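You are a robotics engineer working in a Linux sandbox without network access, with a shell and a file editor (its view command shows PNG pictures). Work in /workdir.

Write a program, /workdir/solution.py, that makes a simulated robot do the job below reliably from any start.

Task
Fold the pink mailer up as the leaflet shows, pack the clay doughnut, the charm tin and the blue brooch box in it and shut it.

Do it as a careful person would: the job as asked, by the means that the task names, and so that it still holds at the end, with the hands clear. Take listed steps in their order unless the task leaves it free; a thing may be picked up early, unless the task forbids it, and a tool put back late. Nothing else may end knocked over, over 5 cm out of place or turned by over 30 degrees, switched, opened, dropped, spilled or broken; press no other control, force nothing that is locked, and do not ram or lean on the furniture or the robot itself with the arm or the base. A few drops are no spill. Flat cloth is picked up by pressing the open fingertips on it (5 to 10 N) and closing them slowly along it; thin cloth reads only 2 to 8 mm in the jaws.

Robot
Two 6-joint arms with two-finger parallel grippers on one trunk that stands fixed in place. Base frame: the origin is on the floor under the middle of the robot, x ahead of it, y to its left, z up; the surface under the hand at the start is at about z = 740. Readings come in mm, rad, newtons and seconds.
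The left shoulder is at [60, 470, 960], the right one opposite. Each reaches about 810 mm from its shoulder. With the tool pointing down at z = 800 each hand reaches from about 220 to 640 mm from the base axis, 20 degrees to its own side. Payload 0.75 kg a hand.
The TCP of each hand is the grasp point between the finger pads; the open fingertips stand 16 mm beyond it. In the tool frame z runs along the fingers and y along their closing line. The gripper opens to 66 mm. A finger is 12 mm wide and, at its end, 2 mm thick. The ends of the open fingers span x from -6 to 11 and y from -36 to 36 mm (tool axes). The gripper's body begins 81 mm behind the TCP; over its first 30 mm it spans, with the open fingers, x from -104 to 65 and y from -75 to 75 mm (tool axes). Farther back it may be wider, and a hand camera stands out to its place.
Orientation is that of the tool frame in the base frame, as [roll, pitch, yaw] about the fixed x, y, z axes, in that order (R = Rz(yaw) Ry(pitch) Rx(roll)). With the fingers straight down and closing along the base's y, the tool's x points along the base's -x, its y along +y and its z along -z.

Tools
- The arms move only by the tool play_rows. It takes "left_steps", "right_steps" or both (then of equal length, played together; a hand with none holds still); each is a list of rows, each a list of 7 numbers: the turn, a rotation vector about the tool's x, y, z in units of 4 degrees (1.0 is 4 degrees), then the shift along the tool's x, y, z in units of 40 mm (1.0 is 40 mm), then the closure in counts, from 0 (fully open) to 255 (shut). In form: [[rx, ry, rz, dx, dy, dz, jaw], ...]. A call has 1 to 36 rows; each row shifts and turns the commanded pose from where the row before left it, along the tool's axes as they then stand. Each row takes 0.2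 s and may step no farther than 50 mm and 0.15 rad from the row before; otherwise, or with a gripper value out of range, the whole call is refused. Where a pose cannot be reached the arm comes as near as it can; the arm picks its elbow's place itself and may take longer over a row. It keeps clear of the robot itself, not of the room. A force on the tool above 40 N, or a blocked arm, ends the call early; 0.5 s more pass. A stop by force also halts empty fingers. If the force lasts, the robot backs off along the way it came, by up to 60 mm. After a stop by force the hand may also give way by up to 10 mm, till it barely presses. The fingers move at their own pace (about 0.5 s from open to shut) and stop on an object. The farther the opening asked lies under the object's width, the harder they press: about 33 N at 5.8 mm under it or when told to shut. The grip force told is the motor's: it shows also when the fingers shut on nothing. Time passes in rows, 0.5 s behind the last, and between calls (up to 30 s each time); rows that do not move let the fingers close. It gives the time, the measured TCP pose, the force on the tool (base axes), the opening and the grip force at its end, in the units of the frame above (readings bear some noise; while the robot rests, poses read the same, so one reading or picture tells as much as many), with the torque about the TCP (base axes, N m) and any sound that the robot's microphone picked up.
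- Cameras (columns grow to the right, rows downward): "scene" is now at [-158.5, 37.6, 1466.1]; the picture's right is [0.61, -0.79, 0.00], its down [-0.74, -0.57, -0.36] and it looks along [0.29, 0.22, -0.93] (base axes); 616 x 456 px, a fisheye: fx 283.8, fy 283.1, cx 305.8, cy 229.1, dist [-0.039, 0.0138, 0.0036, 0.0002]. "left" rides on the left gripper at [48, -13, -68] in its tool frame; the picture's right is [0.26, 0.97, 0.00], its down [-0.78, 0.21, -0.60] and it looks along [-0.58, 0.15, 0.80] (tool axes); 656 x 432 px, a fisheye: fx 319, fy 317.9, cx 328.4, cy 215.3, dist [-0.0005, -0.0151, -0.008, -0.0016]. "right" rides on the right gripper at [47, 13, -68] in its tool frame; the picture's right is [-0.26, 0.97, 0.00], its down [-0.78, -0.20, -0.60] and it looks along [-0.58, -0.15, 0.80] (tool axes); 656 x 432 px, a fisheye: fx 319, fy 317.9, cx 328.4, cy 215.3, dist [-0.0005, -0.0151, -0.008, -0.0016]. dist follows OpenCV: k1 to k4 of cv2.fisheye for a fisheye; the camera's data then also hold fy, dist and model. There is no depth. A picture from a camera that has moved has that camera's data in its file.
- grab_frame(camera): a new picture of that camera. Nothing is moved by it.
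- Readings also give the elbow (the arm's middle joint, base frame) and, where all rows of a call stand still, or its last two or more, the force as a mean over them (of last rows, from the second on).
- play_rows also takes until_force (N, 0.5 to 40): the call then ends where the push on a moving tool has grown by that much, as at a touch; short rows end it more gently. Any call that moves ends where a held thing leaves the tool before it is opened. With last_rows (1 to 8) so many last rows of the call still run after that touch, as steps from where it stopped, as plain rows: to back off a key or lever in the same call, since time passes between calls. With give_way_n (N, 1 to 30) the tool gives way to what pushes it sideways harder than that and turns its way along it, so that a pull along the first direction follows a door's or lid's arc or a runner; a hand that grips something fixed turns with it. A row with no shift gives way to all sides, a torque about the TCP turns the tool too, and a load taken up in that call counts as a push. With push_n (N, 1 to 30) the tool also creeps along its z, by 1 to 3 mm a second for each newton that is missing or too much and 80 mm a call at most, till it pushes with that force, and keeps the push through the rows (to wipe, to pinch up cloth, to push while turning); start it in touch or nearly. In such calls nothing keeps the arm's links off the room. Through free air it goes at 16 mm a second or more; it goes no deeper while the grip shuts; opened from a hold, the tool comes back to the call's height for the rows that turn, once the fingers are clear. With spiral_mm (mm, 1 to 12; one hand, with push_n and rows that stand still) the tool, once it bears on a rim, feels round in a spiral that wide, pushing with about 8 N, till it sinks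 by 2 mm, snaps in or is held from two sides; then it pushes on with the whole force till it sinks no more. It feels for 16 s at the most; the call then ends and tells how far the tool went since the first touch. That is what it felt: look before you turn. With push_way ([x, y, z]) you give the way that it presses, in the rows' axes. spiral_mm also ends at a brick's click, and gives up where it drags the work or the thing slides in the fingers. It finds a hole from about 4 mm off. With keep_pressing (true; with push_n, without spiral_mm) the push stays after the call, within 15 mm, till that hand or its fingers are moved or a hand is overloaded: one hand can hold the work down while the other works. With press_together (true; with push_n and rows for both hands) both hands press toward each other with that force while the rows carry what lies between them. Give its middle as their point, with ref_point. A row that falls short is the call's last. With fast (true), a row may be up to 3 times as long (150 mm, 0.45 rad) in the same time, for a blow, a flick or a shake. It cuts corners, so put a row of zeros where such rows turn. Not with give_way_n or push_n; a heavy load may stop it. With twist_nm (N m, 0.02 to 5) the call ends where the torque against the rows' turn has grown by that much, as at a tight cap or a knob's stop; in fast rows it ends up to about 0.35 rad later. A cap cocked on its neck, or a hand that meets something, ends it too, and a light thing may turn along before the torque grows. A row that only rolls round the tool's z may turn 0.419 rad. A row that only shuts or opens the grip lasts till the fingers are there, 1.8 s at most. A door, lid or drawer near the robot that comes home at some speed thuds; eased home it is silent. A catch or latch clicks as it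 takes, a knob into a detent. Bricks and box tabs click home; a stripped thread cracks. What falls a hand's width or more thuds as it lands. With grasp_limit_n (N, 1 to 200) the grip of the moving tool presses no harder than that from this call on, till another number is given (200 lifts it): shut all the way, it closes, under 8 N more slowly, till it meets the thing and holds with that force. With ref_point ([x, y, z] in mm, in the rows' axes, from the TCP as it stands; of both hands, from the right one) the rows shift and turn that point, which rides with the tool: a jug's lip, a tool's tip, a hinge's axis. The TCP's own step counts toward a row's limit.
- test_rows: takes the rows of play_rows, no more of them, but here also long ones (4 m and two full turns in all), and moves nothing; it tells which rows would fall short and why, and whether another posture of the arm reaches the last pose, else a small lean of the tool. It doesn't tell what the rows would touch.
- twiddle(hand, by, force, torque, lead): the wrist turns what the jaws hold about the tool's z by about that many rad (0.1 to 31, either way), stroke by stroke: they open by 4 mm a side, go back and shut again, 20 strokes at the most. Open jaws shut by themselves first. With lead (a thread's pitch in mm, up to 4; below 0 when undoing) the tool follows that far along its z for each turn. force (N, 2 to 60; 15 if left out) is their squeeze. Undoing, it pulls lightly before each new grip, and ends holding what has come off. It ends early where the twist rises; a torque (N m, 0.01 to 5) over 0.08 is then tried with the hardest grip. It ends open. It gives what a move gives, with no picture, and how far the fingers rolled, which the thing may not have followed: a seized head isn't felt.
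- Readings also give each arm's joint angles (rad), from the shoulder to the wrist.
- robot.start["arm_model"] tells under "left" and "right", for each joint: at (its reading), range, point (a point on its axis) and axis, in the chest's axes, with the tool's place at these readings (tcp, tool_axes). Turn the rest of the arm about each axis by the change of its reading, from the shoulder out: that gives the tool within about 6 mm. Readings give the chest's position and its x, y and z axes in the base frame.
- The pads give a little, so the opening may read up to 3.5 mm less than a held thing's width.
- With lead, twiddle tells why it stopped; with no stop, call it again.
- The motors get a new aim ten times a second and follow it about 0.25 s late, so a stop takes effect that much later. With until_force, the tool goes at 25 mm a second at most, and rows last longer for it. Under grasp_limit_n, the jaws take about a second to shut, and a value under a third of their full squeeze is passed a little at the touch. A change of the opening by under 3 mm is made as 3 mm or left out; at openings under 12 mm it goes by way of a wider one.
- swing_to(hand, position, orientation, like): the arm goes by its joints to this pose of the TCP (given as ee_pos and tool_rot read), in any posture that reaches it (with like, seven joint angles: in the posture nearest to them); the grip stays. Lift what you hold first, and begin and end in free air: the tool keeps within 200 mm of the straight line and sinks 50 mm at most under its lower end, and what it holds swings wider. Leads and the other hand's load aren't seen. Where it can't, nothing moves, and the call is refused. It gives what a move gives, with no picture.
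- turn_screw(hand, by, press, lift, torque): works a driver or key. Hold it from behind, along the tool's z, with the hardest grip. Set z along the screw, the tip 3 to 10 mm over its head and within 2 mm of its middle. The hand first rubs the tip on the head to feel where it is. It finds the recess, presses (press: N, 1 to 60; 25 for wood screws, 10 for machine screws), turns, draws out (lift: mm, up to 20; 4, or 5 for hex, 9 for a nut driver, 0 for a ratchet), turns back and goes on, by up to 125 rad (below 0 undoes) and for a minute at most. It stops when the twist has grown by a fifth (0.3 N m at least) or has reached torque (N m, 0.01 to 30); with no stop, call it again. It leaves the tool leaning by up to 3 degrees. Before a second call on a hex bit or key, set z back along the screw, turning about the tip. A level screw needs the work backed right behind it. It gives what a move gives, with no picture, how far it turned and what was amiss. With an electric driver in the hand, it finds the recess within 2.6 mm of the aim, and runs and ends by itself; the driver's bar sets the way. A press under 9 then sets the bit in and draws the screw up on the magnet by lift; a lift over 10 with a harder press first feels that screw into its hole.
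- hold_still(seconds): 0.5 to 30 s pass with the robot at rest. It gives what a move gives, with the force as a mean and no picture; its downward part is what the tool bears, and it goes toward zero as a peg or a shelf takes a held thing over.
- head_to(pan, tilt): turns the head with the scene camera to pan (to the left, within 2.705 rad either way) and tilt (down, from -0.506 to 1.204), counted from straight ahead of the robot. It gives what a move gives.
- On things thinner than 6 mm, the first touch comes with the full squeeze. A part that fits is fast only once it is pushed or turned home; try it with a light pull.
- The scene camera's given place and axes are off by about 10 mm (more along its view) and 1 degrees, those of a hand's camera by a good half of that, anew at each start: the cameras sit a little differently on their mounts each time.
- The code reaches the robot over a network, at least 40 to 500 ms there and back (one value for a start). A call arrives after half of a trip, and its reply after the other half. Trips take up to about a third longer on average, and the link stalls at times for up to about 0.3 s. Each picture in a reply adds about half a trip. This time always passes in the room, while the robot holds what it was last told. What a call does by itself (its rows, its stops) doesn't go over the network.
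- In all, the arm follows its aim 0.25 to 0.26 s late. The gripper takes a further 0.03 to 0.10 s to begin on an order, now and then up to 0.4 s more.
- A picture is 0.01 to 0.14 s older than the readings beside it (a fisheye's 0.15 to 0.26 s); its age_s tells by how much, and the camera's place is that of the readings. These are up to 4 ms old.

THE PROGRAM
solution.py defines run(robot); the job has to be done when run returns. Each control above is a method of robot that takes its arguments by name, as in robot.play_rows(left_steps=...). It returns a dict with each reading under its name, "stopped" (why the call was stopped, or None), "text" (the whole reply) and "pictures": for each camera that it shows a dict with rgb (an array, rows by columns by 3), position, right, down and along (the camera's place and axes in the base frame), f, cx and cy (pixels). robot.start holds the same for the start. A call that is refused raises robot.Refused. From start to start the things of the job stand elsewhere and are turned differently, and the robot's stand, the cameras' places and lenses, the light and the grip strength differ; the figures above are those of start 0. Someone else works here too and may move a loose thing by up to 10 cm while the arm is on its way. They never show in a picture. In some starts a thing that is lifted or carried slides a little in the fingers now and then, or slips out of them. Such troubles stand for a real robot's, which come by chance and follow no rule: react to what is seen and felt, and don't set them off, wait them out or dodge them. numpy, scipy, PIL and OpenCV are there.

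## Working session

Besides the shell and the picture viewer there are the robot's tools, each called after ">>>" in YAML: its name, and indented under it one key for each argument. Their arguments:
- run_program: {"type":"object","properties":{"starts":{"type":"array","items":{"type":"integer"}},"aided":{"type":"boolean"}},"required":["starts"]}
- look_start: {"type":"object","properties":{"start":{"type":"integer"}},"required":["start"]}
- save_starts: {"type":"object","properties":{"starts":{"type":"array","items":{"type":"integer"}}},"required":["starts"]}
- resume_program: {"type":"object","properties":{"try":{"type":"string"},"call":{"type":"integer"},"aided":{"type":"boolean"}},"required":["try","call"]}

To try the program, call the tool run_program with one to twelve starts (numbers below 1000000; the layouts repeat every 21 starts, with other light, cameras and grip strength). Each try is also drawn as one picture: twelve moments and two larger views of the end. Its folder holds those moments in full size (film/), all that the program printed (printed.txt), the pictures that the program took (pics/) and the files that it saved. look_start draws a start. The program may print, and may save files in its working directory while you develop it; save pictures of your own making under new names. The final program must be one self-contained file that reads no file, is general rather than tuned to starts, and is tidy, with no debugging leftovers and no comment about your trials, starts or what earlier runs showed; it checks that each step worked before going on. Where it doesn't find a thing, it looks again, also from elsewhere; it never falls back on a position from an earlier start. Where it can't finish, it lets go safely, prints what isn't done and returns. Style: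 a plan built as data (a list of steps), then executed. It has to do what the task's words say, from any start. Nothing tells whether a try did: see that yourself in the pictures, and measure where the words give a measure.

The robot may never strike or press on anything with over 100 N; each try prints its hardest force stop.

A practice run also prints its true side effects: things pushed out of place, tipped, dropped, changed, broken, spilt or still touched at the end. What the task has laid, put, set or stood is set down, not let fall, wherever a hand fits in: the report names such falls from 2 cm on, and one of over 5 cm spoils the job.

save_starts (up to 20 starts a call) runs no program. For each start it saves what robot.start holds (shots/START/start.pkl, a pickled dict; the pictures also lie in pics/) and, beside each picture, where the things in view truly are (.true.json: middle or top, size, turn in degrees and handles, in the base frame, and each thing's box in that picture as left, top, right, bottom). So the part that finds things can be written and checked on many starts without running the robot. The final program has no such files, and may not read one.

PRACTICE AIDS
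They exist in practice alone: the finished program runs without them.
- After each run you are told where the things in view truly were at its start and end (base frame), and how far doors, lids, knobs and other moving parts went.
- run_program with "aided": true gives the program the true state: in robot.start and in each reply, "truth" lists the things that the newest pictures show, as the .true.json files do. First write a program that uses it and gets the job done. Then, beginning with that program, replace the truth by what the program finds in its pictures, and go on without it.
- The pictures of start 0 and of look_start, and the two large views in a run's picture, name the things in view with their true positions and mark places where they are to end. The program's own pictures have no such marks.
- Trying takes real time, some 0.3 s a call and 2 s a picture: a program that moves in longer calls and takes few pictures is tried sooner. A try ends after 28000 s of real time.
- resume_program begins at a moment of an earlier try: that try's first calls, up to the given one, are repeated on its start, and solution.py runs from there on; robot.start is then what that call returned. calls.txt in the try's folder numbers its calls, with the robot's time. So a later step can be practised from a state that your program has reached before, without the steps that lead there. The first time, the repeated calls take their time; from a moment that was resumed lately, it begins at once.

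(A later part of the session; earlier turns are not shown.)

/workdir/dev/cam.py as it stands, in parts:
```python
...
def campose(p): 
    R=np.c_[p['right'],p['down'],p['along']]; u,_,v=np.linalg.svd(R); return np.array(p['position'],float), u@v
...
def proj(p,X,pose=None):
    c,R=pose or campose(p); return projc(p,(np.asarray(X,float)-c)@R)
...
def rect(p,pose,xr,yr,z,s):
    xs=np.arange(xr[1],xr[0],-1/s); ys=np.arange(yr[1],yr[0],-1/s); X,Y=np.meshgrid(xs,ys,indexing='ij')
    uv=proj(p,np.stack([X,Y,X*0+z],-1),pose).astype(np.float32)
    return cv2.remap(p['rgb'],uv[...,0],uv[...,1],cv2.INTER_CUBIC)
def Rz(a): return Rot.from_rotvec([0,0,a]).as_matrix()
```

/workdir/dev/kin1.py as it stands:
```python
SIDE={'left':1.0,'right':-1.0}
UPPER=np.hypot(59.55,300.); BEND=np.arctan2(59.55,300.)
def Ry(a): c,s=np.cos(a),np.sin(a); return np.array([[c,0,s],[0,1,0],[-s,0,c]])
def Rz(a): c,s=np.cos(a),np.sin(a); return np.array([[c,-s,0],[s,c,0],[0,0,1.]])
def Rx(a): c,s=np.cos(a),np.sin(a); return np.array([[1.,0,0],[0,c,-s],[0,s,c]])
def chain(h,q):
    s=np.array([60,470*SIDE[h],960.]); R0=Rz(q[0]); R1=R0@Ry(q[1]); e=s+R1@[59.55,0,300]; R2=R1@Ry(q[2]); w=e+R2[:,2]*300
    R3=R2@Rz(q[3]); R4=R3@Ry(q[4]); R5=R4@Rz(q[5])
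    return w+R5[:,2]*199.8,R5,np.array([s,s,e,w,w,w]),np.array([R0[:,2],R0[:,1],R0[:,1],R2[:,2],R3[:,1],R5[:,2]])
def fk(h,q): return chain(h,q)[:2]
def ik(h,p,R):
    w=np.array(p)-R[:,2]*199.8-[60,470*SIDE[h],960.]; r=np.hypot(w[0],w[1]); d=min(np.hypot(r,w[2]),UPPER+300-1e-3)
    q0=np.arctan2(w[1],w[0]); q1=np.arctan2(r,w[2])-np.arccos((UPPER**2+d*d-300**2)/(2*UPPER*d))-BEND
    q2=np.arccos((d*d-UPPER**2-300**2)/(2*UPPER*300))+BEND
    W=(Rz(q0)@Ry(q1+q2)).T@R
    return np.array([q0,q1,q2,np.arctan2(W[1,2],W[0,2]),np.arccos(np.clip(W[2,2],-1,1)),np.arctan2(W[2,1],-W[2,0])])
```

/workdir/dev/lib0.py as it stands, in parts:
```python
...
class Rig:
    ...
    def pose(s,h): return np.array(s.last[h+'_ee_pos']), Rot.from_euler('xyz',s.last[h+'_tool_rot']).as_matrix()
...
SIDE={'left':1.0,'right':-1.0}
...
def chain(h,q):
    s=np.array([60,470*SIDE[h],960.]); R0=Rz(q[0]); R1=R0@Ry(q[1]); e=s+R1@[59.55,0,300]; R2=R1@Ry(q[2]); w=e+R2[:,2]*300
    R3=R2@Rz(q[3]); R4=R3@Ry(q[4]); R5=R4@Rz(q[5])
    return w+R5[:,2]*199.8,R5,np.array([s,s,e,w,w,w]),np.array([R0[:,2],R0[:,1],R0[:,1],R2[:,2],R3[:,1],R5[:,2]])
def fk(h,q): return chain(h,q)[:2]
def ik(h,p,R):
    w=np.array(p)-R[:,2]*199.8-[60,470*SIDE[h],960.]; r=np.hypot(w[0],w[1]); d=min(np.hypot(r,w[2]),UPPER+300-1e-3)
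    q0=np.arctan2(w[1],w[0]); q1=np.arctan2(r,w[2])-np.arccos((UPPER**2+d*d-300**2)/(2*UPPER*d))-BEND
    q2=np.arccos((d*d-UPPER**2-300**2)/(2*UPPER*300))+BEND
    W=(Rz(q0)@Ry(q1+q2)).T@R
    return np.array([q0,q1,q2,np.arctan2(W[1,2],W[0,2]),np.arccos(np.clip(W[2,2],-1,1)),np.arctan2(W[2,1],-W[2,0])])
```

```bash
cd /workdir; ls -l --time-style=full-iso runs/006_*/film.png | cut -c30-
cat > dev/plot.py <<'E'
import numpy as np, cv2
COL=[(200,0,0),(0,0,220),(0,150,0),(0,140,255),(200,0,200),(120,120,0),(0,0,0)]
def plot(series,title='',w=400,h=280,line=False,xl=None,yl=None):
    im=np.full((h,w,3),255,np.uint8); X=np.concatenate([s[0] for s in series]);Y=np.concatenate([s[1] for s in series])
    x0,x1=xl or (X.min(),X.max()); y0,y1=yl or (Y.min(),Y.max()); x1+=1e-9;y1+=1e-9
    f=lambda x,y:(int(35+np.clip((x-x0)/(x1-x0),0,1)*(w-45)),int(h-18-np.clip((y-y0)/(y1-y0),0,1)*(h-36)))
    for t in np.linspace(0,1,5):
        x=x0+t*(x1-x0);y=y0+t*(y1-y0); cv2.line(im,f(x,y0),f(x,y1),(220,)*3);cv2.line(im,f(x0,y),f(x1,y),(220,)*3)
        cv2.putText(im,f'{x:.3g}'if abs(x)>1e-6 else '0',(f(x,y0)[0]-14,h-4),0,0.35,(0,0,0));cv2.putText(im,f'{y:.3g}' if abs(y)>1e-6 else '0',(1,f(x0,y)[1]+3),0,0.35,(0,0,0))
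    for i,(x,y) in enumerate(series):
        P=[f(a,b) for a,b in zip(x,y)]
        for p in P: cv2.circle(im,p,1,COL[i%7],-1)
        if line: cv2.polylines(im,[np.array(P)],False,COL[i%7])
    cv2.putText(im,title,(40,12),0,0.45,(0,0,0)); return im
def grid(ims,cols,out):
    ims=list(ims)
    while len(ims)%cols: ims.append(ims[0]*0)
    cv2.imwrite(out,np.vstack([np.hstack(ims[i:i+cols]) for i in range(0,len(ims),cols)]))
E
cat > dev/an1.py <<'E'
from lib0 import *
from plot import *
S=[[] for j in range(6)]
for s in (11,12,13):
  L=pickle.load(open(f'../runs/006_start{s}/log.pkl','rb'))
  for h in SIDE:
    prev=None;D=[]
    for tag,c,r in L:
        if not c: continue
        q=ik(h,r[h+'_ee_pos'],Rot.from_euler('xyz',r[h+'_tool_rot']).as_matrix()); qc=ik(h,*c[h])
        if tag in('small','mid') and np.abs(qc-prev[1]).max()>1e-6: D.append((qc-prev[0],q-qc))
        if tag in ('swing','after') and s==11: print(tag,h,r[h+'_ee_pos'],r[h+'_joint angles'])
        prev=(q,qc)
    D=np.array(D)*1000
    for j in range(6): S[j].append((D[:,0,j],D[:,1,j]))
grid([plot(S[j],f'joint {j}: err vs (cmd - prev meas)',500,350,xl=(-80,80),yl=(-30,30)) for j in range(6)],3,'../pics/a.png')
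E
cd dev; python3 an1.py
```

```text
085 1970-01-01 00:00:00.000000000 +0000 runs/006_start11/film.png
782 1970-01-01 00:00:00.000000000 +0000 runs/006_start12/film.png
733 1970-01-01 00:00:00.000000000 +0000 runs/006_start13/film.png
swing left [329.1, 329.8, 954.0] [0.483, -0.099, 0.0, 2.049, -0.003, 1.218, -0.021]
after left [329.1, 330.8, 953.6] [0.478, -0.101, 0.0, 2.053, 0.0, 1.213, -0.024]
swing left [328.1, 330.7, 955.2] [0.48, -0.11, 0.0, 2.054, -0.002, 1.215, -0.024]
after left [328.1, 330.7, 955.2] [0.48, -0.11, 0.0, 2.054, -0.002, 1.215, -0.024]
swing right [329.3, -328.8, 960.5] [0.476, -0.12, 0.0, 2.047, 0.01, 1.215, -0.023]
after right [329.3, -328.8, 960.5] [0.476, -0.12, 0.0, 2.047, 0.01, 1.215, -0.023]
swing right [328.9, -329.5, 953.4] [0.48, -0.099, 0.0, 2.051, 0.002, 1.215, -0.021]
after right [328.8, -329.7, 953.2] [0.48, -0.101, 0.0, 2.053, 0.002, 1.213, -0.021]
```

View /workdir/pics/a.png

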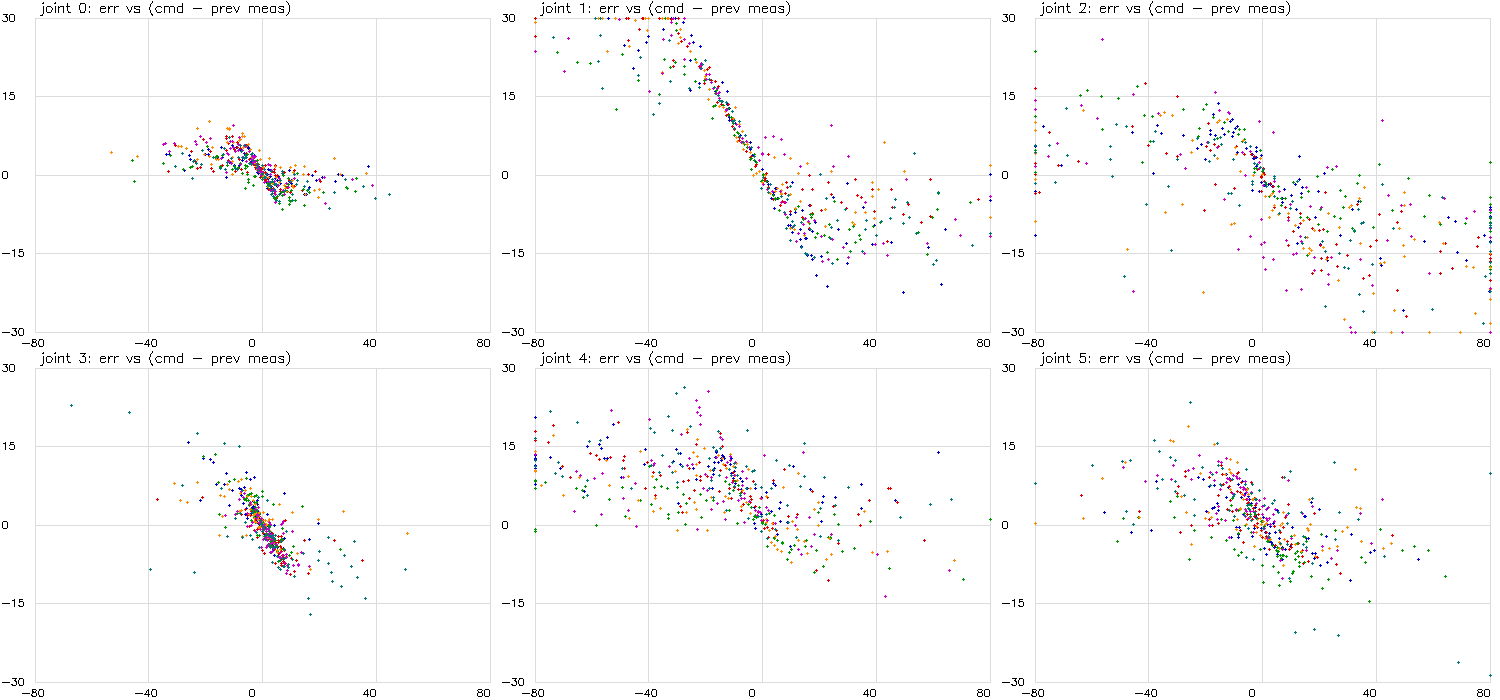

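```bash
cd /workdir/dev; cat > an2.py <<'E'
from cam import *
from scipy import ndimage as ni
half=np.array([(-109.1,12),(-109.1,85),(-107,110),(-95,134.3),(-60,134.3),(-56.5,134.3),(-56.5,141.2),(-52,148.2),(-52,198),(52,198),(52,148.2),(56.5,141.2),(56.5,134.3),(95,134.3),(107,110),(109,85),(112,77),(130,103),(160,115),(195,115),(217,77),(255,75),(265.5,65),(265.5,0)])
def pinkness(rgb):
    f=cv2.GaussianBlur(rgb.astype(np.float32),(0,0),0.8); r,g,b=f[...,0],f[...,1],f[...,2]
    return np.log((r+4)**0.67*(b+4)**0.33/(g+4)), f.max(2)
def samples(half,step=3):
    P=[];N=[]
    for a,b in zip(half[:-1],half[1:]):
        d=b-a;l=np.linalg.norm(d)
        if l<8: continue
        for t in np.arange(3,l-2,step): P.append(a+d*t/l);N.append([-d[1]/l,d[0]/l])
    P=np.array(P);N=np.array(N); return np.vstack([P,P*[1,-1]]),np.vstack([N,N*[1,-1]])
def fit(p,pose,half,ranges=(40,25,14,8,5,4)):
    k,v=pinkness(p['rgb']); P,N=samples(half); P=np.c_[P,np.full(len(P),2.8)]; N=np.c_[N,np.zeros(len(N))]; c,R=pose
    for rg in ranges:
        u=proj(p,P,(c,R)); t=proj(p,P+0.5*np.cross([0,0,1],N),(c,R))-u; n=np.c_[t[:,1],-t[:,0]]; n/=np.linalg.norm(n,axis=1)[:,None]; n*=np.sign((n*(proj(p,P+.5*N,(c,R))-u)).sum(1))[:,None]
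        s=np.arange(-rg-3,rg+3.01,0.5); U=u[:,None]+n[:,None]*s[None,:,None]
        K=ni.map_coordinates(k,[U[...,1],U[...,0]],order=1); V=ni.map_coordinates(v,[U[...,1],U[...,0]],order=1)
        A=K*V; G=(A[:,5:-7]-A[:,7:-5])*(np.minimum(V[:,:-12],V[:,12:])>85)*(K[:,:-12]>0.13)*(K[:,12:]<0.12)
        j=G.argmax(1); ok=G.max(1)>4; d=s[6:-6][j]
        if ok.sum()<30: return None
        def res(x): return ((proj(p,P[ok],(c+x[:3],Rot.from_rotvec(x[3:]/200).as_matrix()@R))-u[ok])*n[ok]).sum(1)-d[ok]
        x=least_squares(lambda x:np.r_[res(x),x*0.02*rg/4],np.zeros(6),loss='cauchy',f_scale=rg/6).x
        e=res(x); c=c+x[:3];R=Rot.from_rotvec(x[3:]/200).as_matrix()@R
    return (c,R),ok.sum(),np.median(np.abs(e))
if __name__=='__main__':
  out=[];ims=[]
  for s in (11,12,13):
    for tag,c,r in pickle.load(open(f'../runs/006_start{s}/log.pkl','rb')):
        if c: last=r
        if tag!='cal': continue
        m=[t for t in r['truth'] if t['name']=='pink mailer'][0]; M=Rz(np.radians(m['yaw']+90)); C=np.array([*m['centre'][:2],740.])
        h,p=list(r['pictures'].items())[0]; c0,R0=campose(p); f=fit(p,(M.T@(c0-C),M.T@R0),half)
        if f is None: print(s,h,'none'); continue
        out.append((s,h,p,last,f[0],M,C,f[1],f[2]))
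        if f[1]>120 and f[2]<0.9:
            im=rect(p,f[0],(-120,275),(-210,210),2.8,3).astype(np.float32); im[ni.minimum_filter(cv2.medianBlur(im.max(2).astype(np.uint8),25),25)<90]=np.nan; ims.append((im/np.nanpercentile(im[...,0],70)*215).astype(np.float16))
  print([(int(o[7]),round(float(o[8]),1)) for o in out][::3],len(ims))
  pickle.dump(out,open('cal.pkl','wb'))
  acc=0;n=0
  for im in ims: acc=acc+np.nan_to_num(im.astype(np.float32)); n=n+np.isfinite(im)
  im=np.clip(acc/np.maximum(n,1),0,255).astype(np.uint8)[...,::-1].copy(); cv2.imwrite('avg.png',im)
  for x,y in half: cv2.circle(im,(int((210-y)*3),int((275-x)*3)),2,(255,0,0),-1)
  cv2.imwrite('../pics/a.png',im)
E
time python3 an2.py
```

```text
[(130, 0.7), (275, 0.8), (226, 1.0), (204, 0.5), (217, 0.9), (211, 0.6), (196, 0.5), (210, 0.5), (241, 0.9), (268, 0.8), (244, 0.6), (133, 0.5), (158, 0.5), (198, 0.5), (165, 0.5), (91, 0.5), (132, 0.8), (192, 0.6), (228, 1.1), (258, 0.6), (94, 0.4), (94, 0.6), (236, 0.8), (220, 0.5), (200, 0.9), (193, 0.5), (228, 0.5), (169, 0.8), (235, 0.5), (148, 0.5), (317, 0.7), (163, 0.7)] 69
real	0m26.390s
user	0m24.439s
sys	0m2.851s
```

View /workdir/pics/a.png

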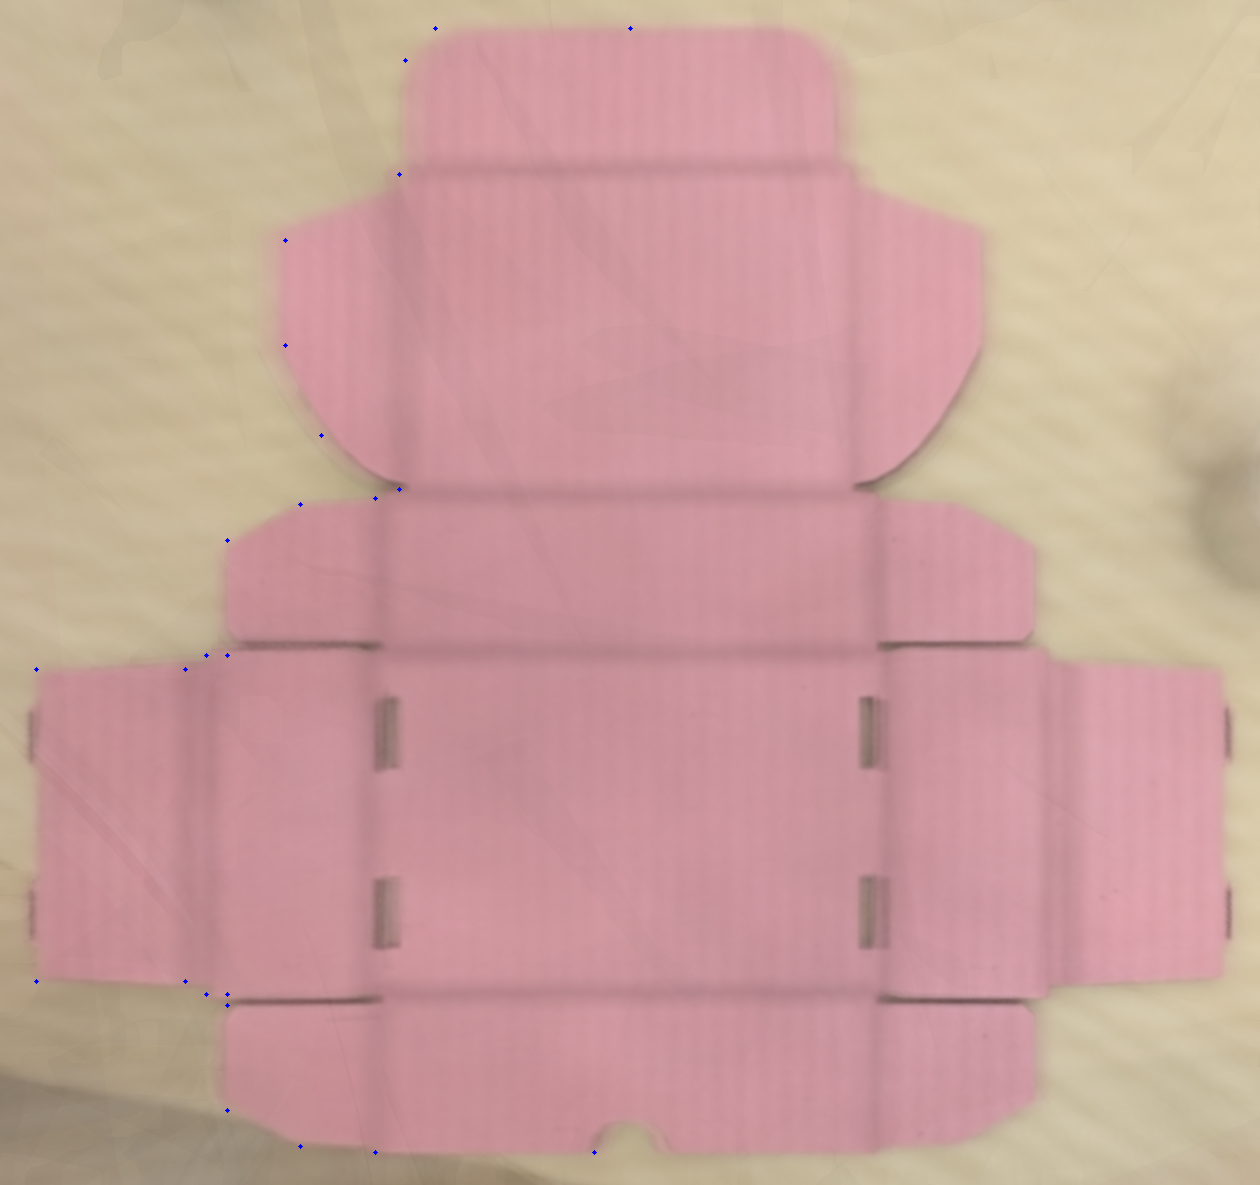

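```bash
cd /workdir/dev; python3 - <<'E'
s=open('an2.py').read()
import re
s=re.sub(r"half=np.array\(\[.*\n","half=np.array([(-109.3,12),(-109.3,83),(-107.7,85),(-106.3,110),(-93.5,134.7),(-64,134.7),(-58,136),(-58,140),(-54.5,141.2),(-54,148.2),(-51.5,198),(-41,198),(-38,200.5),(-31,200.5),(-24,200.5),(-19,198),(19,198),(24,200.5),(31,200.5),(38,200.5),(41,198),(51.5,198),(54,148.2),(54.5,141.2),(58,140),(58,136),(64,134.7),(93.5,134.7),(106.3,110),(107.7,85),(113,80),(115,86),(124,96),(139,106),(161,117),(199,117),(212.5,78),(218,76),(222,72),(247,71),(254,69),(260,64.5),(263.5,59),(265.5,52),(265.5,0)])\n",s,1)
open('an2.py','w').write(s)
E
python3 an2.py; cat > an3.py <<'E'
from an2 import *
im=cv2.imread('avg.png')[...,::-1].astype(float); k,v=pinkness(im); lum=im.sum(2)
def samp(I,P): return ni.map_coordinates(I,[(275-P[...,0])*3,(210-P[...,1])*3],order=1)
s=np.arange(-5,5.01,0.1)
for a,b in zip(half[:-1],half[1:]):
    d=b-a;l=np.linalg.norm(d)
    if l<8: continue
    n=np.array([-d[1],d[0]])/l;o=[]
    for sg in (1,-1):
      for t in (0.25,0.75):
        P=(a+d*np.linspace(t-.1,t+.1,9)[:,None,None]+n*s[None,:,None])*[1,sg]; f=samp(k,P).mean(0); m=(f[:10].mean()+f[-10:].mean())/2; o.append(s[np.argmax(f<m)])
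    print(a,b,np.round(o,1))
for nm,ax,c,rg in [('front',0,-56.5,(-70,70)),('back',0,56.5,(-70,70)),('lid',0,109.7,(-70,70)),('tuck',0,219.1,(-60,60)),('out',1,88.3,(-14,14)),('out',1,-88.3,(-14,14)),('ear',1,85,(65,100)),('ear',1,-85,(65,100)),('wing',1,77,(120,200)),('wing',1,-77,(120,200))]:
    T,S=np.meshgrid(np.linspace(*rg,60),c+s,indexing='ij'); f=samp(lum,np.stack([S,T] if ax==0 else [T,S],-1)).mean(0); print(nm,c,round(s[f.argmin()],1),end='; ')
E
python3 an3.py
```

```text
12 right none
[(103, 0.4), (213, 0.4), (178, 0.4), (170, 0.4), (178, 0.5), (178, 0.4), (168, 0.5), (164, 0.4), (186, 0.1), (214, 0.5), (201, 0.5), (116, 0.0), (125, 0.4), (160, 0.2), (147, 0.5), (80, 0.2), (98, 0.4), (45, 0.0), (118, 0.1), (58, 0.0), (102, 0.4), (161, 0.5), (135, 0.5), (123, 0.1), (191, 0.5), (106, 0.4), (198, 0.4), (190, 0.5), (159, 0.5), (145, 0.0), (177, 0.5), (219, 0.5)] 72
[-109.3   12. ] [-109.3   83. ] [0.2 0.3 0.2 0.3]
[-107.7   85. ] [-106.3  110. ] [-0.1 -0.1 -0.2 -0.2]
[-106.3  110. ] [-93.5 134.7] [ 0.6 -0.1 -0.2 -0.6]
[-93.5 134.7] [-64.  134.7] [1.3 1.5 0.7 0.5]
[-54.  148.2] [-51.5 198. ] [ 0.1  0.1 -0.  -0. ]
[-51.5 198. ] [-41. 198.] [ 0.1  0.2 -0.  -0. ]
[-19. 198.] [ 19. 198.] [0.2 0.1 0.1 0.1]
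[ 41. 198.] [ 51.5 198. ] [ 0.2  0.3  0.1 -0. ]
[ 51.5 198. ] [ 54.  148.2] [-0.   0.3  0.1  0.3]
[ 64.  134.7] [ 93.5 134.7] [0.9 0.7 0.7 0.6]
[ 93.5 134.7] [106.3 110. ] [-0.2  0.2 -0.3  0.1]
[106.3 110. ] [107.7  85. ] [0.2 0.3 0.3 0.3]
[115.  86.] [124.  96.] [0.5 1.  0.1 0.4]
[124.  96.] [139. 106.] [1.4 1.8 0.9 1.4]
[139. 106.] [161. 117.] [2.1 2.2 1.9 2. ]
[161. 117.] [199. 117.] [1.4 1.2 1.4 1.4]
[199. 117.] [212.5  78. ] [-0.6 -0.4 -0.2 -0.2]
[222.  72.] [247.  71.] [ 0.1  0.5 -0.9 -0.5]
[265.5  52. ] [265.5   0. ] [-0.1 -0.   0.2  0.1]
front -56.5 0.2; back 56.5 0.8; lid 109.7 -0.1; tuck 219.1 -0.8; out 88.3 -0.9; out -88.3 2.3; ear 85 -1.6; ear -85 2.0; wing 77 -1.7; wing -77 1.7; <stdin>:3: DeprecationWarning: 'count' is passed as positional argument
```

```bash
cd /workdir/dev; cat > an4.py <<'E'
from an2 import *
from scipy.sparse import lil_matrix
out=pickle.load(open('cal.pkl','rb'))
half=half*[1,1.015]
def segs(half,step=2.5):
    o=[]
    for i,(a,b) in enumerate(zip(half[:-1],half[1:])):
        l=np.linalg.norm(b-a)
        if l>7.5:
            for t in np.arange(3,l-2.9,step):
                for sg in (1,-1): o.append((i,t/l,sg))
    o=np.array(o); return o[:,0].astype(int),o[:,1],o[:,2]
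def pts(half,I,T,S):
    P=half[I]*(1-T[:,None])+half[I+1]*T[:,None]; d=half[I+1]-half[I]; d=d/np.linalg.norm(d,axis=1)[:,None]
    return np.c_[P[:,0],P[:,1]*S,np.full(len(I),2.8)],np.c_[-d[:,1],d[:,0]*S,0*S]
def measure(p,pose,P,N,rg):
    f=cv2.GaussianBlur(p['rgb'].astype(np.float32),(0,0),0.8); a=0.67*f[...,0]+0.33*f[...,2]-f[...,1]; v=f.max(2)
    u=proj(p,P,pose); t=proj(p,P+0.5*np.cross([0,0,1],N),pose)-u; n=np.c_[t[:,1],-t[:,0]]; n/=np.linalg.norm(n,axis=1)[:,None]; n*=np.sign((n*(proj(p,P+.5*N,pose)-u)).sum(1))[:,None]
    s=np.arange(-rg-4,rg+4.01,0.5); U=u[:,None]+n[:,None]*s[None,:,None]
    A=ni.map_coordinates(a,[U[...,1],U[...,0]],order=1); V=ni.map_coordinates(v,[U[...,1],U[...,0]],order=1)+1; K=A/V
    G=np.maximum(A[:,7:-9]-A[:,9:-7],0); good=(np.minimum(V[:,:-16],V[:,16:])>85)*(K[:,:-16]>0.13)*(K[:,16:]<0.10)
    j=(G*good).argmax(1); ok=(G*good).max(1)>4; W=G**2*(np.abs(np.arange(G.shape[1])[None]-j[:,None])<=3); d=(W*s[8:-8]).sum(1)/(W.sum(1)+1e-9)
    return ok,(u+n*d[:,None])[ok],n[ok]
def mv(pose,x): return pose[0]+x[:3],Rot.from_rotvec(x[3:]/200).as_matrix()@pose[1]
if __name__=='__main__':
  poses=[o[4] for o in out]; h0=half.copy()
  for it in range(4):
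    I,T,S=segs(half); P,N=pts(half,I,T,S); H=np.eye(half.size)*0.3; g=-0.3*(half-h0).ravel(); Q=[]
    for i,o in enumerate(out):
        p=o[2]
        for rg in ((16,8,5,3) if it<2 else (4,3)):
            ok,u,n=measure(p,poses[i],P,N,rg)
            if ok.sum()<20: break
            f=lambda x,P=P:((proj(p,P[ok],mv(poses[i],x))-u)*n).sum(1)
            r=least_squares(f,np.zeros(6),loss='cauchy',f_scale=rg/6); poses[i]=mv(poses[i],r.x)
        if ok.sum()<20: Q.append((0,9)); continue
        e=f(np.zeros(6)); Q.append((ok.sum(),np.median(np.abs(e))))
        if ok.sum()<150 or Q[-1][1]>0.7: continue
        w=1/np.sqrt(1+(e/0.7)**2); Jp=np.array([(f(x*.01)-e)/.01 for x in np.eye(6)]).T*w[:,None]
        Jv=np.array([(f(np.zeros(6),pts(half+x.reshape(-1,2)*.01,I,T,S)[0])-e)/.01 for x in np.eye(half.size)]).T*w[:,None]
        Jv-=Jp@np.linalg.lstsq(Jp,Jv,rcond=None)[0]; H+=Jv.T@Jv*0.05; g-=Jv.T@(e*w)*0.05
    half=half+np.linalg.solve(H,g).reshape(-1,2); Q=np.array(Q); print(np.median(Q,0),(Q[:,1]<0.35).sum())
  print(half.round(1).tolist())
  pickle.dump((half,[(*o[:4],poses[i],*o[5:7],*Q[i]) for i,o in enumerate(out)]),open('cal2.pkl','wb'))
  acc=0;n=0
  for i,o in enumerate(out):
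    if Q[i,0]>120 and Q[i,1]<.4:
        im=rect(o[2],poses[i],(-120,275),(-210,210),2.8,3).astype(np.float32); m=(ni.minimum_filter(cv2.medianBlur(im.max(2).astype(np.uint8),25),25)>90)[...,None]; acc=acc+im*m;n=n+m
  cv2.imwrite('avg.png',np.clip(acc/np.maximum(n,1),0,255).astype(np.uint8)[...,::-1])
E
time python3 an4.py; python3 an3.py | tail -1
```

```text
[183.           0.28350782] 74
[1.87000000e+02 8.29914997e-02] 94
[1.88000000e+02 6.61288942e-02] 94
[1.88000000e+02 6.27122497e-02] 94
[[-109.6, 12.2], [-109.5, 84.2], [-107.4, 86.3], [-106.0, 112.0], [-92.0, 137.7], [-64.0, 137.7], [-58.0, 138.0], [-58.0, 142.1], [-54.5, 143.3], [-53.6, 150.4], [-50.8, 199.9], [-41.0, 200.1], [-38.0, 203.5], [-31.0, 203.5], [-24.0, 203.5], [-19.0, 199.8], [19.0, 199.7], [24.0, 203.5], [31.0, 203.5], [38.0, 203.5], [41.0, 199.8], [51.3, 200.0], [54.1, 150.4], [54.5, 143.3], [58.0, 142.1], [58.0, 138.0], [64.0, 137.7], [92.3, 137.6], [106.3, 112.3], [107.9, 86.3], [113.0, 81.2], [114.9, 87.3], [123.2, 98.3], [137.6, 109.7], [159.3, 121.3], [198.1, 121.0], [212.7, 79.2], [218.0, 77.1], [222.0, 72.7], [247.0, 72.5], [254.2, 70.2], [260.1, 65.6], [264.0, 60.0], [266.6, 52.9], [266.6, 0.0]]
front -56.5 0.2; back 56.5 0.5; lid 109.7 -0.1; tuck 219.1 -0.1; out 88.3 -0.3; out -88.3 -0.3; ear 85 0.3; ear -85 -0.3; wing 77 -0.6; wing -77 -0.6; 
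real	0m43.001s
user	1m1.378s
sys	0m4.165s
```

```bash
cd /workdir/dev
cat > an5.py <<'E'
from cam import *
from lib0 import *
from plot import *
half,out=pickle.load(open('cal2.pkl','rb'))
def grav(h,q):
    p,R,P,A=chain(h,q); com=[(P[1]+P[2])/2,P[2]+(P[3]-P[2])*.55,P[3]+R@[-8,0,85]]; m=[0.8,0.75,0.85]; first=[1,2,5]
    return np.array([sum(A[j]@np.cross(c-P[j],[0,0,-9.81e-3*mm]) for c,mm,f in zip(com,m,first) if j<=f) for j in range(6)])
def data(s,h):
    D=[]
    for o in out:
        if o[0]==s and o[1]==h and o[8]<.2 and o[7]>80:
            r=o[3]; p=np.array(r[h+'_ee_pos']); R=Rot.from_euler('xyz',r[h+'_tool_rot']).as_matrix(); q=ik(h,p,R); c0,R0=campose(o[2]); _,_,P,A=chain(h,q)
            tau=np.cross(A,p-P)@np.array(r[h+'_wrist_force'])/1000+A@r[h+'_torque']
            D.append(dict(q=q,ext=(R.T@(c0-p),R.T@R0),cam=(o[6]+o[5]@o[4][0],o[5]@o[4][1]),g=grav(h,q),tau=tau,C=o[6],pic=o[2],w=r[h+'_grip_width']))
    return D
if __name__=='__main__':
  S=[[] for j in range(6)];S2=[[] for j in range(6)]
  for s in (11,12,13):
    for h in SIDE:
        D=data(s,h); E=[];T=[]
        for d in D:
            R=d['cam'][1]@d['ext'][1].T; p=d['cam'][0]-R@d['ext'][0]; p0,R0=fk(h,d['q']); T.append(np.r_[p-p0,np.degrees(Rot.from_matrix(R@R0.T).as_rotvec())]); E.append(ik(h,p,R)-d['q'])
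        print(s,h,len(D),D[0]['ext'][0],'mean',np.mean(T,0),'sd',np.std(T,0)); E=np.array(E)*1000
        for j in range(6): S[j].append((np.array([d['g'][j] for d in D]),E[:,j])); S2[j].append((np.array([d['tau'][j] for d in D]),E[:,j]))
  grid([plot(S[j],f'j{j} err vs gravity') for j in range(6)]+[plot(S2[j],f'j{j} err vs tau') for j in range(6)],3,'../pics/a.png')
E
sed -i 's/cv2.circle(im,p,1,/cv2.circle(im,p,2 if len(X)<400 else 1,/' plot.py; python3 an5.py
```

```text
11 left 16 [ 47.1 -11.9 -67.9] mean [ 0.4  6.   3.6  1.8  1.2 -0.5] sd [3.8 4.8 2.1 0.6 0.6 0.4]
11 right 16 [ 46.7  11.9 -68.2] mean [-2.   8.6  1.4  2.4  1.  -1.2] sd [5.4 3.9 2.3 0.2 0.4 0.4]
12 left 15 [ 47.5 -12.7 -68.5] mean [-0.2 -3.6  4.2 -0.6 -0.2  3.5] sd [2.8 1.2 1.  1.2 0.6 0.2]
12 right 12 [ 46.2  12.2 -67.8] mean [ 1.9  6.6 -8.9  4.4  2.3 -3.5] sd [ 8.6 12.4  2.6  0.3  0.6  0.8]
13 left 16 [ 48.  -12.2 -68.5] mean [1.8 5.2 2.  0.9 2.  5.4] sd [5.7 5.8 3.2 1.2 0.9 0.6]
13 right 16 [ 46.9  14.1 -67.8] mean [ 0.1 -1.6 16.   0.7 -0.1  2. ] sd [8.6 7.1 3.3 0.7 0.8 0.4]
```

View /workdir/pics/a.png

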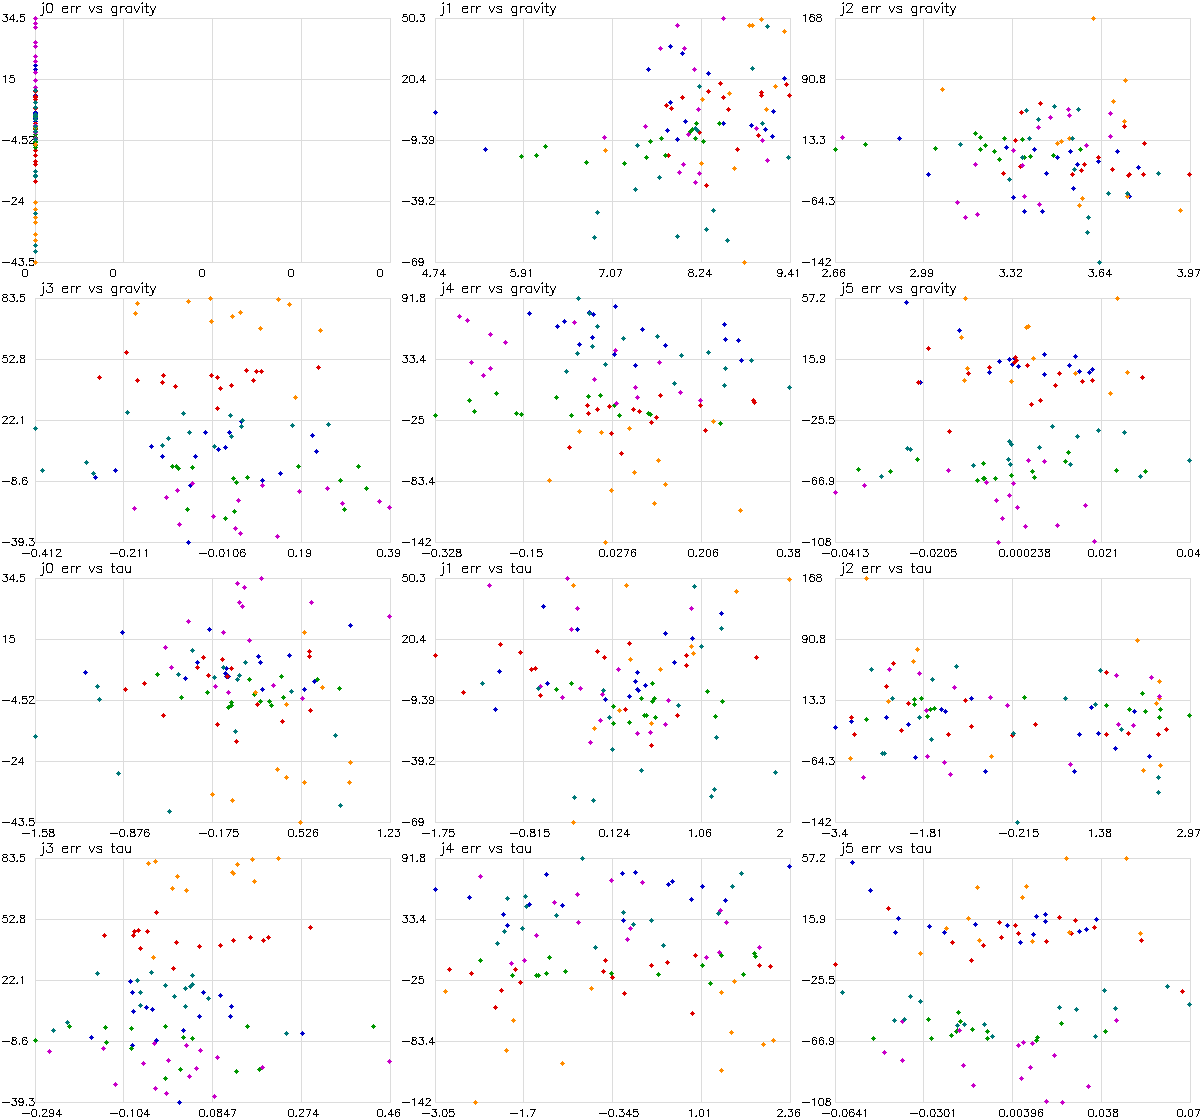

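```bash
cd /workdir/dev; cat > an6.py <<'E'
from an5 import *
import sys
rv=lambda x:Rot.from_rotvec(x).as_matrix()
def pred(h,d,x):
    q=d['q']+x['off']/1000+x['g']*d['g']/1000+x['tau']*d['tau']/1000+x['scale']*(d['q']-[0,.6,1.2,0,1.2,0])/1000+x['sg']*np.tanh(d['g']/np.array([1,1,1,.03,.03,.003]))/1000
    p,R=fk(h,q); R=rv(x['wr']/1000)@R; p=p+x['wp']
    c=p+R@(d['ext'][0]+x['ext'][:3]); Rc=R@rv(x['ext'][3:]/1000)@d['ext'][1]
    M=Rz(x['m'][2]/1000); return d['C']+M@(c-d['C'])+[*x['m'][:2],0],M@Rc
SZ=dict(off=6,g=6,tau=6,scale=6,sg=6,wr=3,wp=3,ext=6,m=3); PR=dict(off=50,g=20,tau=10,scale=20,sg=10,wr=50,wp=10,ext=20,m=1)
def fitm(h,D,keys):
    def un(v):
        x={k:np.zeros(n) for k,n in SZ.items()};i=0
        for k in keys: x[k]=v[i:i+SZ[k]];i+=SZ[k]
        return x
    def res(v):
        x=un(v);o=[]
        for d in D:
            c,R=pred(h,d,x); t=np.array([0,0,100.]); o.append(np.r_[c+R@t-d['cam'][0]-d['cam'][1]@t,Rot.from_matrix(R@d['cam'][1].T).as_rotvec()*100])
        return np.array(o)
    pr=np.concatenate([[0.5/PR[k]]*SZ[k] for k in keys]); v=least_squares(lambda v:np.r_[res(v).ravel(),v*pr],pr*0).x
    return un(v),res(v)
if __name__=='__main__':
 for keys in (['off','ext','m'],['wr','wp','ext'],['off','ext','m','g'],['off','ext','m','tau'],['off','ext','m','scale'],['off','ext','m','sg'],['off','wr','wp','ext']):
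  A=[]
  for s in (11,12,13):
    for h in SIDE:
        x,r=fitm(h,data(s,h),keys); A.append(r)
        if len(keys)==3 or 'wr' in keys: print('  ',s,h,*[x[k] for k in keys],np.sqrt((r**2).mean(0)))
  print(keys,np.sqrt((np.vstack(A)**2).mean(0)).round(2).tolist())
E
time python3 an6.py
```

```text
   11 left [ 3.4  2.2 -1.3  2.  31.4  9.1] [ 5.2 -3.3 -5.4 -6.6 12.4  1. ] [ 5.2 -0.7 -2. ] [0.3 0.4 0.2 0.2 0.1 0.1]
   11 right [ -6.7  -1.   -3.6  38.  -20.3  -0.9] [-6.4  3.9  1.7 -5.1  1.6 -0.5] [-3.8 -1.4 -1.6] [0.4 0.4 0.3 0.3 0.2 0.2]
   12 left [ -2.5   0.4  -0.1 -11.7 -18.8 -49.4] [ -0.6  -2.1  -4.4   1.3 -10.7  -8.7] [-1.7  1.3  0.3] [0.2 0.2 0.2 0.1 0.1 0.1]
   12 right [-15.3 -15.3  14.8  72.2 -45.1  22.8] [-13.6  -8.8  13.4  -1.7  -8.4   1.9] [-4.3 -3.1 -1.6] [0.5 0.6 0.6 0.2 0.2 0.1]
   13 left [ 10.6   3.6   1.3 -21.9  19.7 -74.3] [  8.7   0.   -3.2   7.3  -7.6 -10.6] [ 4.  -0.4 -1.5] [0.3 0.5 0.5 0.3 0.2 0.2]
   13 right [ -7.7  -5.6   6.8  13.8   2.  -44.6] [  1.3   9.5 -15.5  -8.7  -0.7  -8.7] [ 0.  -0.1  0.1] [0.3 0.1 0.3 0.3 0.2 0.1]
['off', 'ext', 'm'] [0.34, 0.39, 0.37, 0.23, 0.19, 0.13]
   11 left [25.9 18.3 -2.3] [3.2 5.3 1.7] [ 5.4 -3.1 -2.6 -6.9 12.9  6.9] [0.8 0.9 1.2 0.4 0.5 0.6]
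   11 right [ 42.5  18.6 -44.3] [-2.6  4.5 -0.2] [ -5.9   3.6  -1.1  -4.6   2.1 -24.2] [1.8 0.8 1.3 0.4 0.4 0.5]
   12 left [-19.6  -3.4   6.6] [-1.9 -3.6 -2.7] [ -1.2  -4.2  -7.    0.1 -12.3 -57.3] [0.8 0.3 0.6 0.4 0.4 0.4]
   12 right [ 76.6  43.4 -80. ] [-4.5  4.4 -0.1] [-14.4  -8.1   8.4  -0.8  -7.5 -17.9] [2.1 1.2 2.4 0.7 0.8 1.2]
   13 left [ 7.4 30.4 31.1] [3.1 3.7 1.6] [  8.   -3.1  -0.5   8.   -6.  -67.9] [1.1 1.4 1.9 0.4 0.4 0.6]
   13 right [  8.3  15.3 -16.3] [ 1.3 -2.6  1.7] [  2.9   7.4 -15.   -6.2  -1.2 -57.8] [0.4 0.5 0.5 0.1 0.1 0.1]
['wr', 'wp', 'ext'] [1.27, 0.91, 1.42, 0.43, 0.45, 0.64]
['off', 'ext', 'm', 'g'] [0.31, 0.37, 0.37, 0.24, 0.17, 0.13]
['off', 'ext', 'm', 'tau'] [0.33, 0.38, 0.33, 0.22, 0.17, 0.14]
['off', 'ext', 'm', 'scale'] [0.33, 0.34, 0.38, 0.25, 0.19, 0.14]
['off', 'ext', 'm', 'sg'] [0.33, 0.38, 0.38, 0.23, 0.19, 0.13]
   11 left [-2.6  0.7  0.6  2.1 32.1  4.4] [-0.3 -0.1 -1.1] [ 8.1  0.7 -0.3] [ 5.4 -3.4 -5.5 -6.5 12.3  0.8] [0.3 0.2 0.2 0.1 0.1 0.1]
   11 right [-13.7   0.9  -7.9  33.7 -17.8  -6.3] [ 4.8  4.2 -2.4] [-8.1  0.7 -0.4] [-6.5  4.   1.4 -4.2  2.5 -1.4] [0.3 0.2 0.2 0.2 0.1 0.1]
   12 left [ -1.3   1.8  -3.4 -10.1 -18.1 -49.5] [-1.   3.   0.3] [-2.8  1.4 -0. ] [ -0.5  -2.1  -4.3   0.9 -11.3  -8.2] [0.2 0.2 0.2 0.1 0.1 0.1]
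   12 right [-25.1  -7.9   3.4  65.9 -43.4  12.5] [ 3.9  9.3 -3.8] [-11.2  -1.7   1.3] [-13.8  -8.7  13.9  -0.2  -7.7   1.8] [0.3 0.2 0.4 0.1 0.1 0.1]
   13 left [  5.6   4.    4.3 -27.4  16.8 -76.5] [ 3.9 -6.1 -3.1] [7.1 1.5 1.5] [  8.6   0.1  -2.6   7.7  -7.6 -12.3] [0.2 0.3 0.4 0.1 0.1 0.1]
   13 right [ -8.   -4.8   5.2   9.8   3.  -47.7] [ 5.1  5.9 -3.2] [-0.5  0.3 -0. ] [  1.6   9.7 -15.6  -7.   -2.   -8.2] [0.3 0.1 0.3 0.1 0.1 0.1]
['off', 'wr', 'wp', 'ext'] [0.26, 0.21, 0.3, 0.12, 0.11, 0.1]
real	0m16.941s
user	0m17.025s
sys	0m0.071s
```

```bash
cd /workdir/dev; cat > an7.py <<'E'
from an6 import *
ims=[];cams=[]
for s in (11,12,13):
    for h in SIDE:
        D=data(s,h); x,r=fitm(h,D,['off','ext','m']); ext=(D[0]['ext'][0]+x['ext'][:3],rv(x['ext'][3:]/1000)@D[0]['ext'][1]); cams.append((s,h,ext,D))
pickle.dump(cams,open('cams.pkl','wb'))
for s,h,ext,D in [cams[i] for i in (0,3,5)]:
    for w in (66,33,0):
        d=min(D,key=lambda d:abs(d['w']-w)); im=cv2.resize(np.clip((d['pic']['rgb']/255.)**.6*255,0,255).astype(np.uint8),None,fx=2,fy=2,interpolation=cv2.INTER_CUBIC)
        for sg in (1,-1):
            for X in ((-6,0,16),(6,0,16),(6,2,16),(0,0,0)):
                u=proj(d['pic'],[X[0],sg*(X[1]+d['w']/2),X[2]],ext)*2+.5; cv2.circle(im,tuple(int(v) for v in u),3,(0,255,0),-1)
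        ims.append(cv2.resize(im[::-1,::-1,::-1],None,fx=.45,fy=.45,interpolation=cv2.INTER_AREA))
grid(ims,3,'../pics/a.png')
E
python3 an7.py
```

```text
(no output)
```

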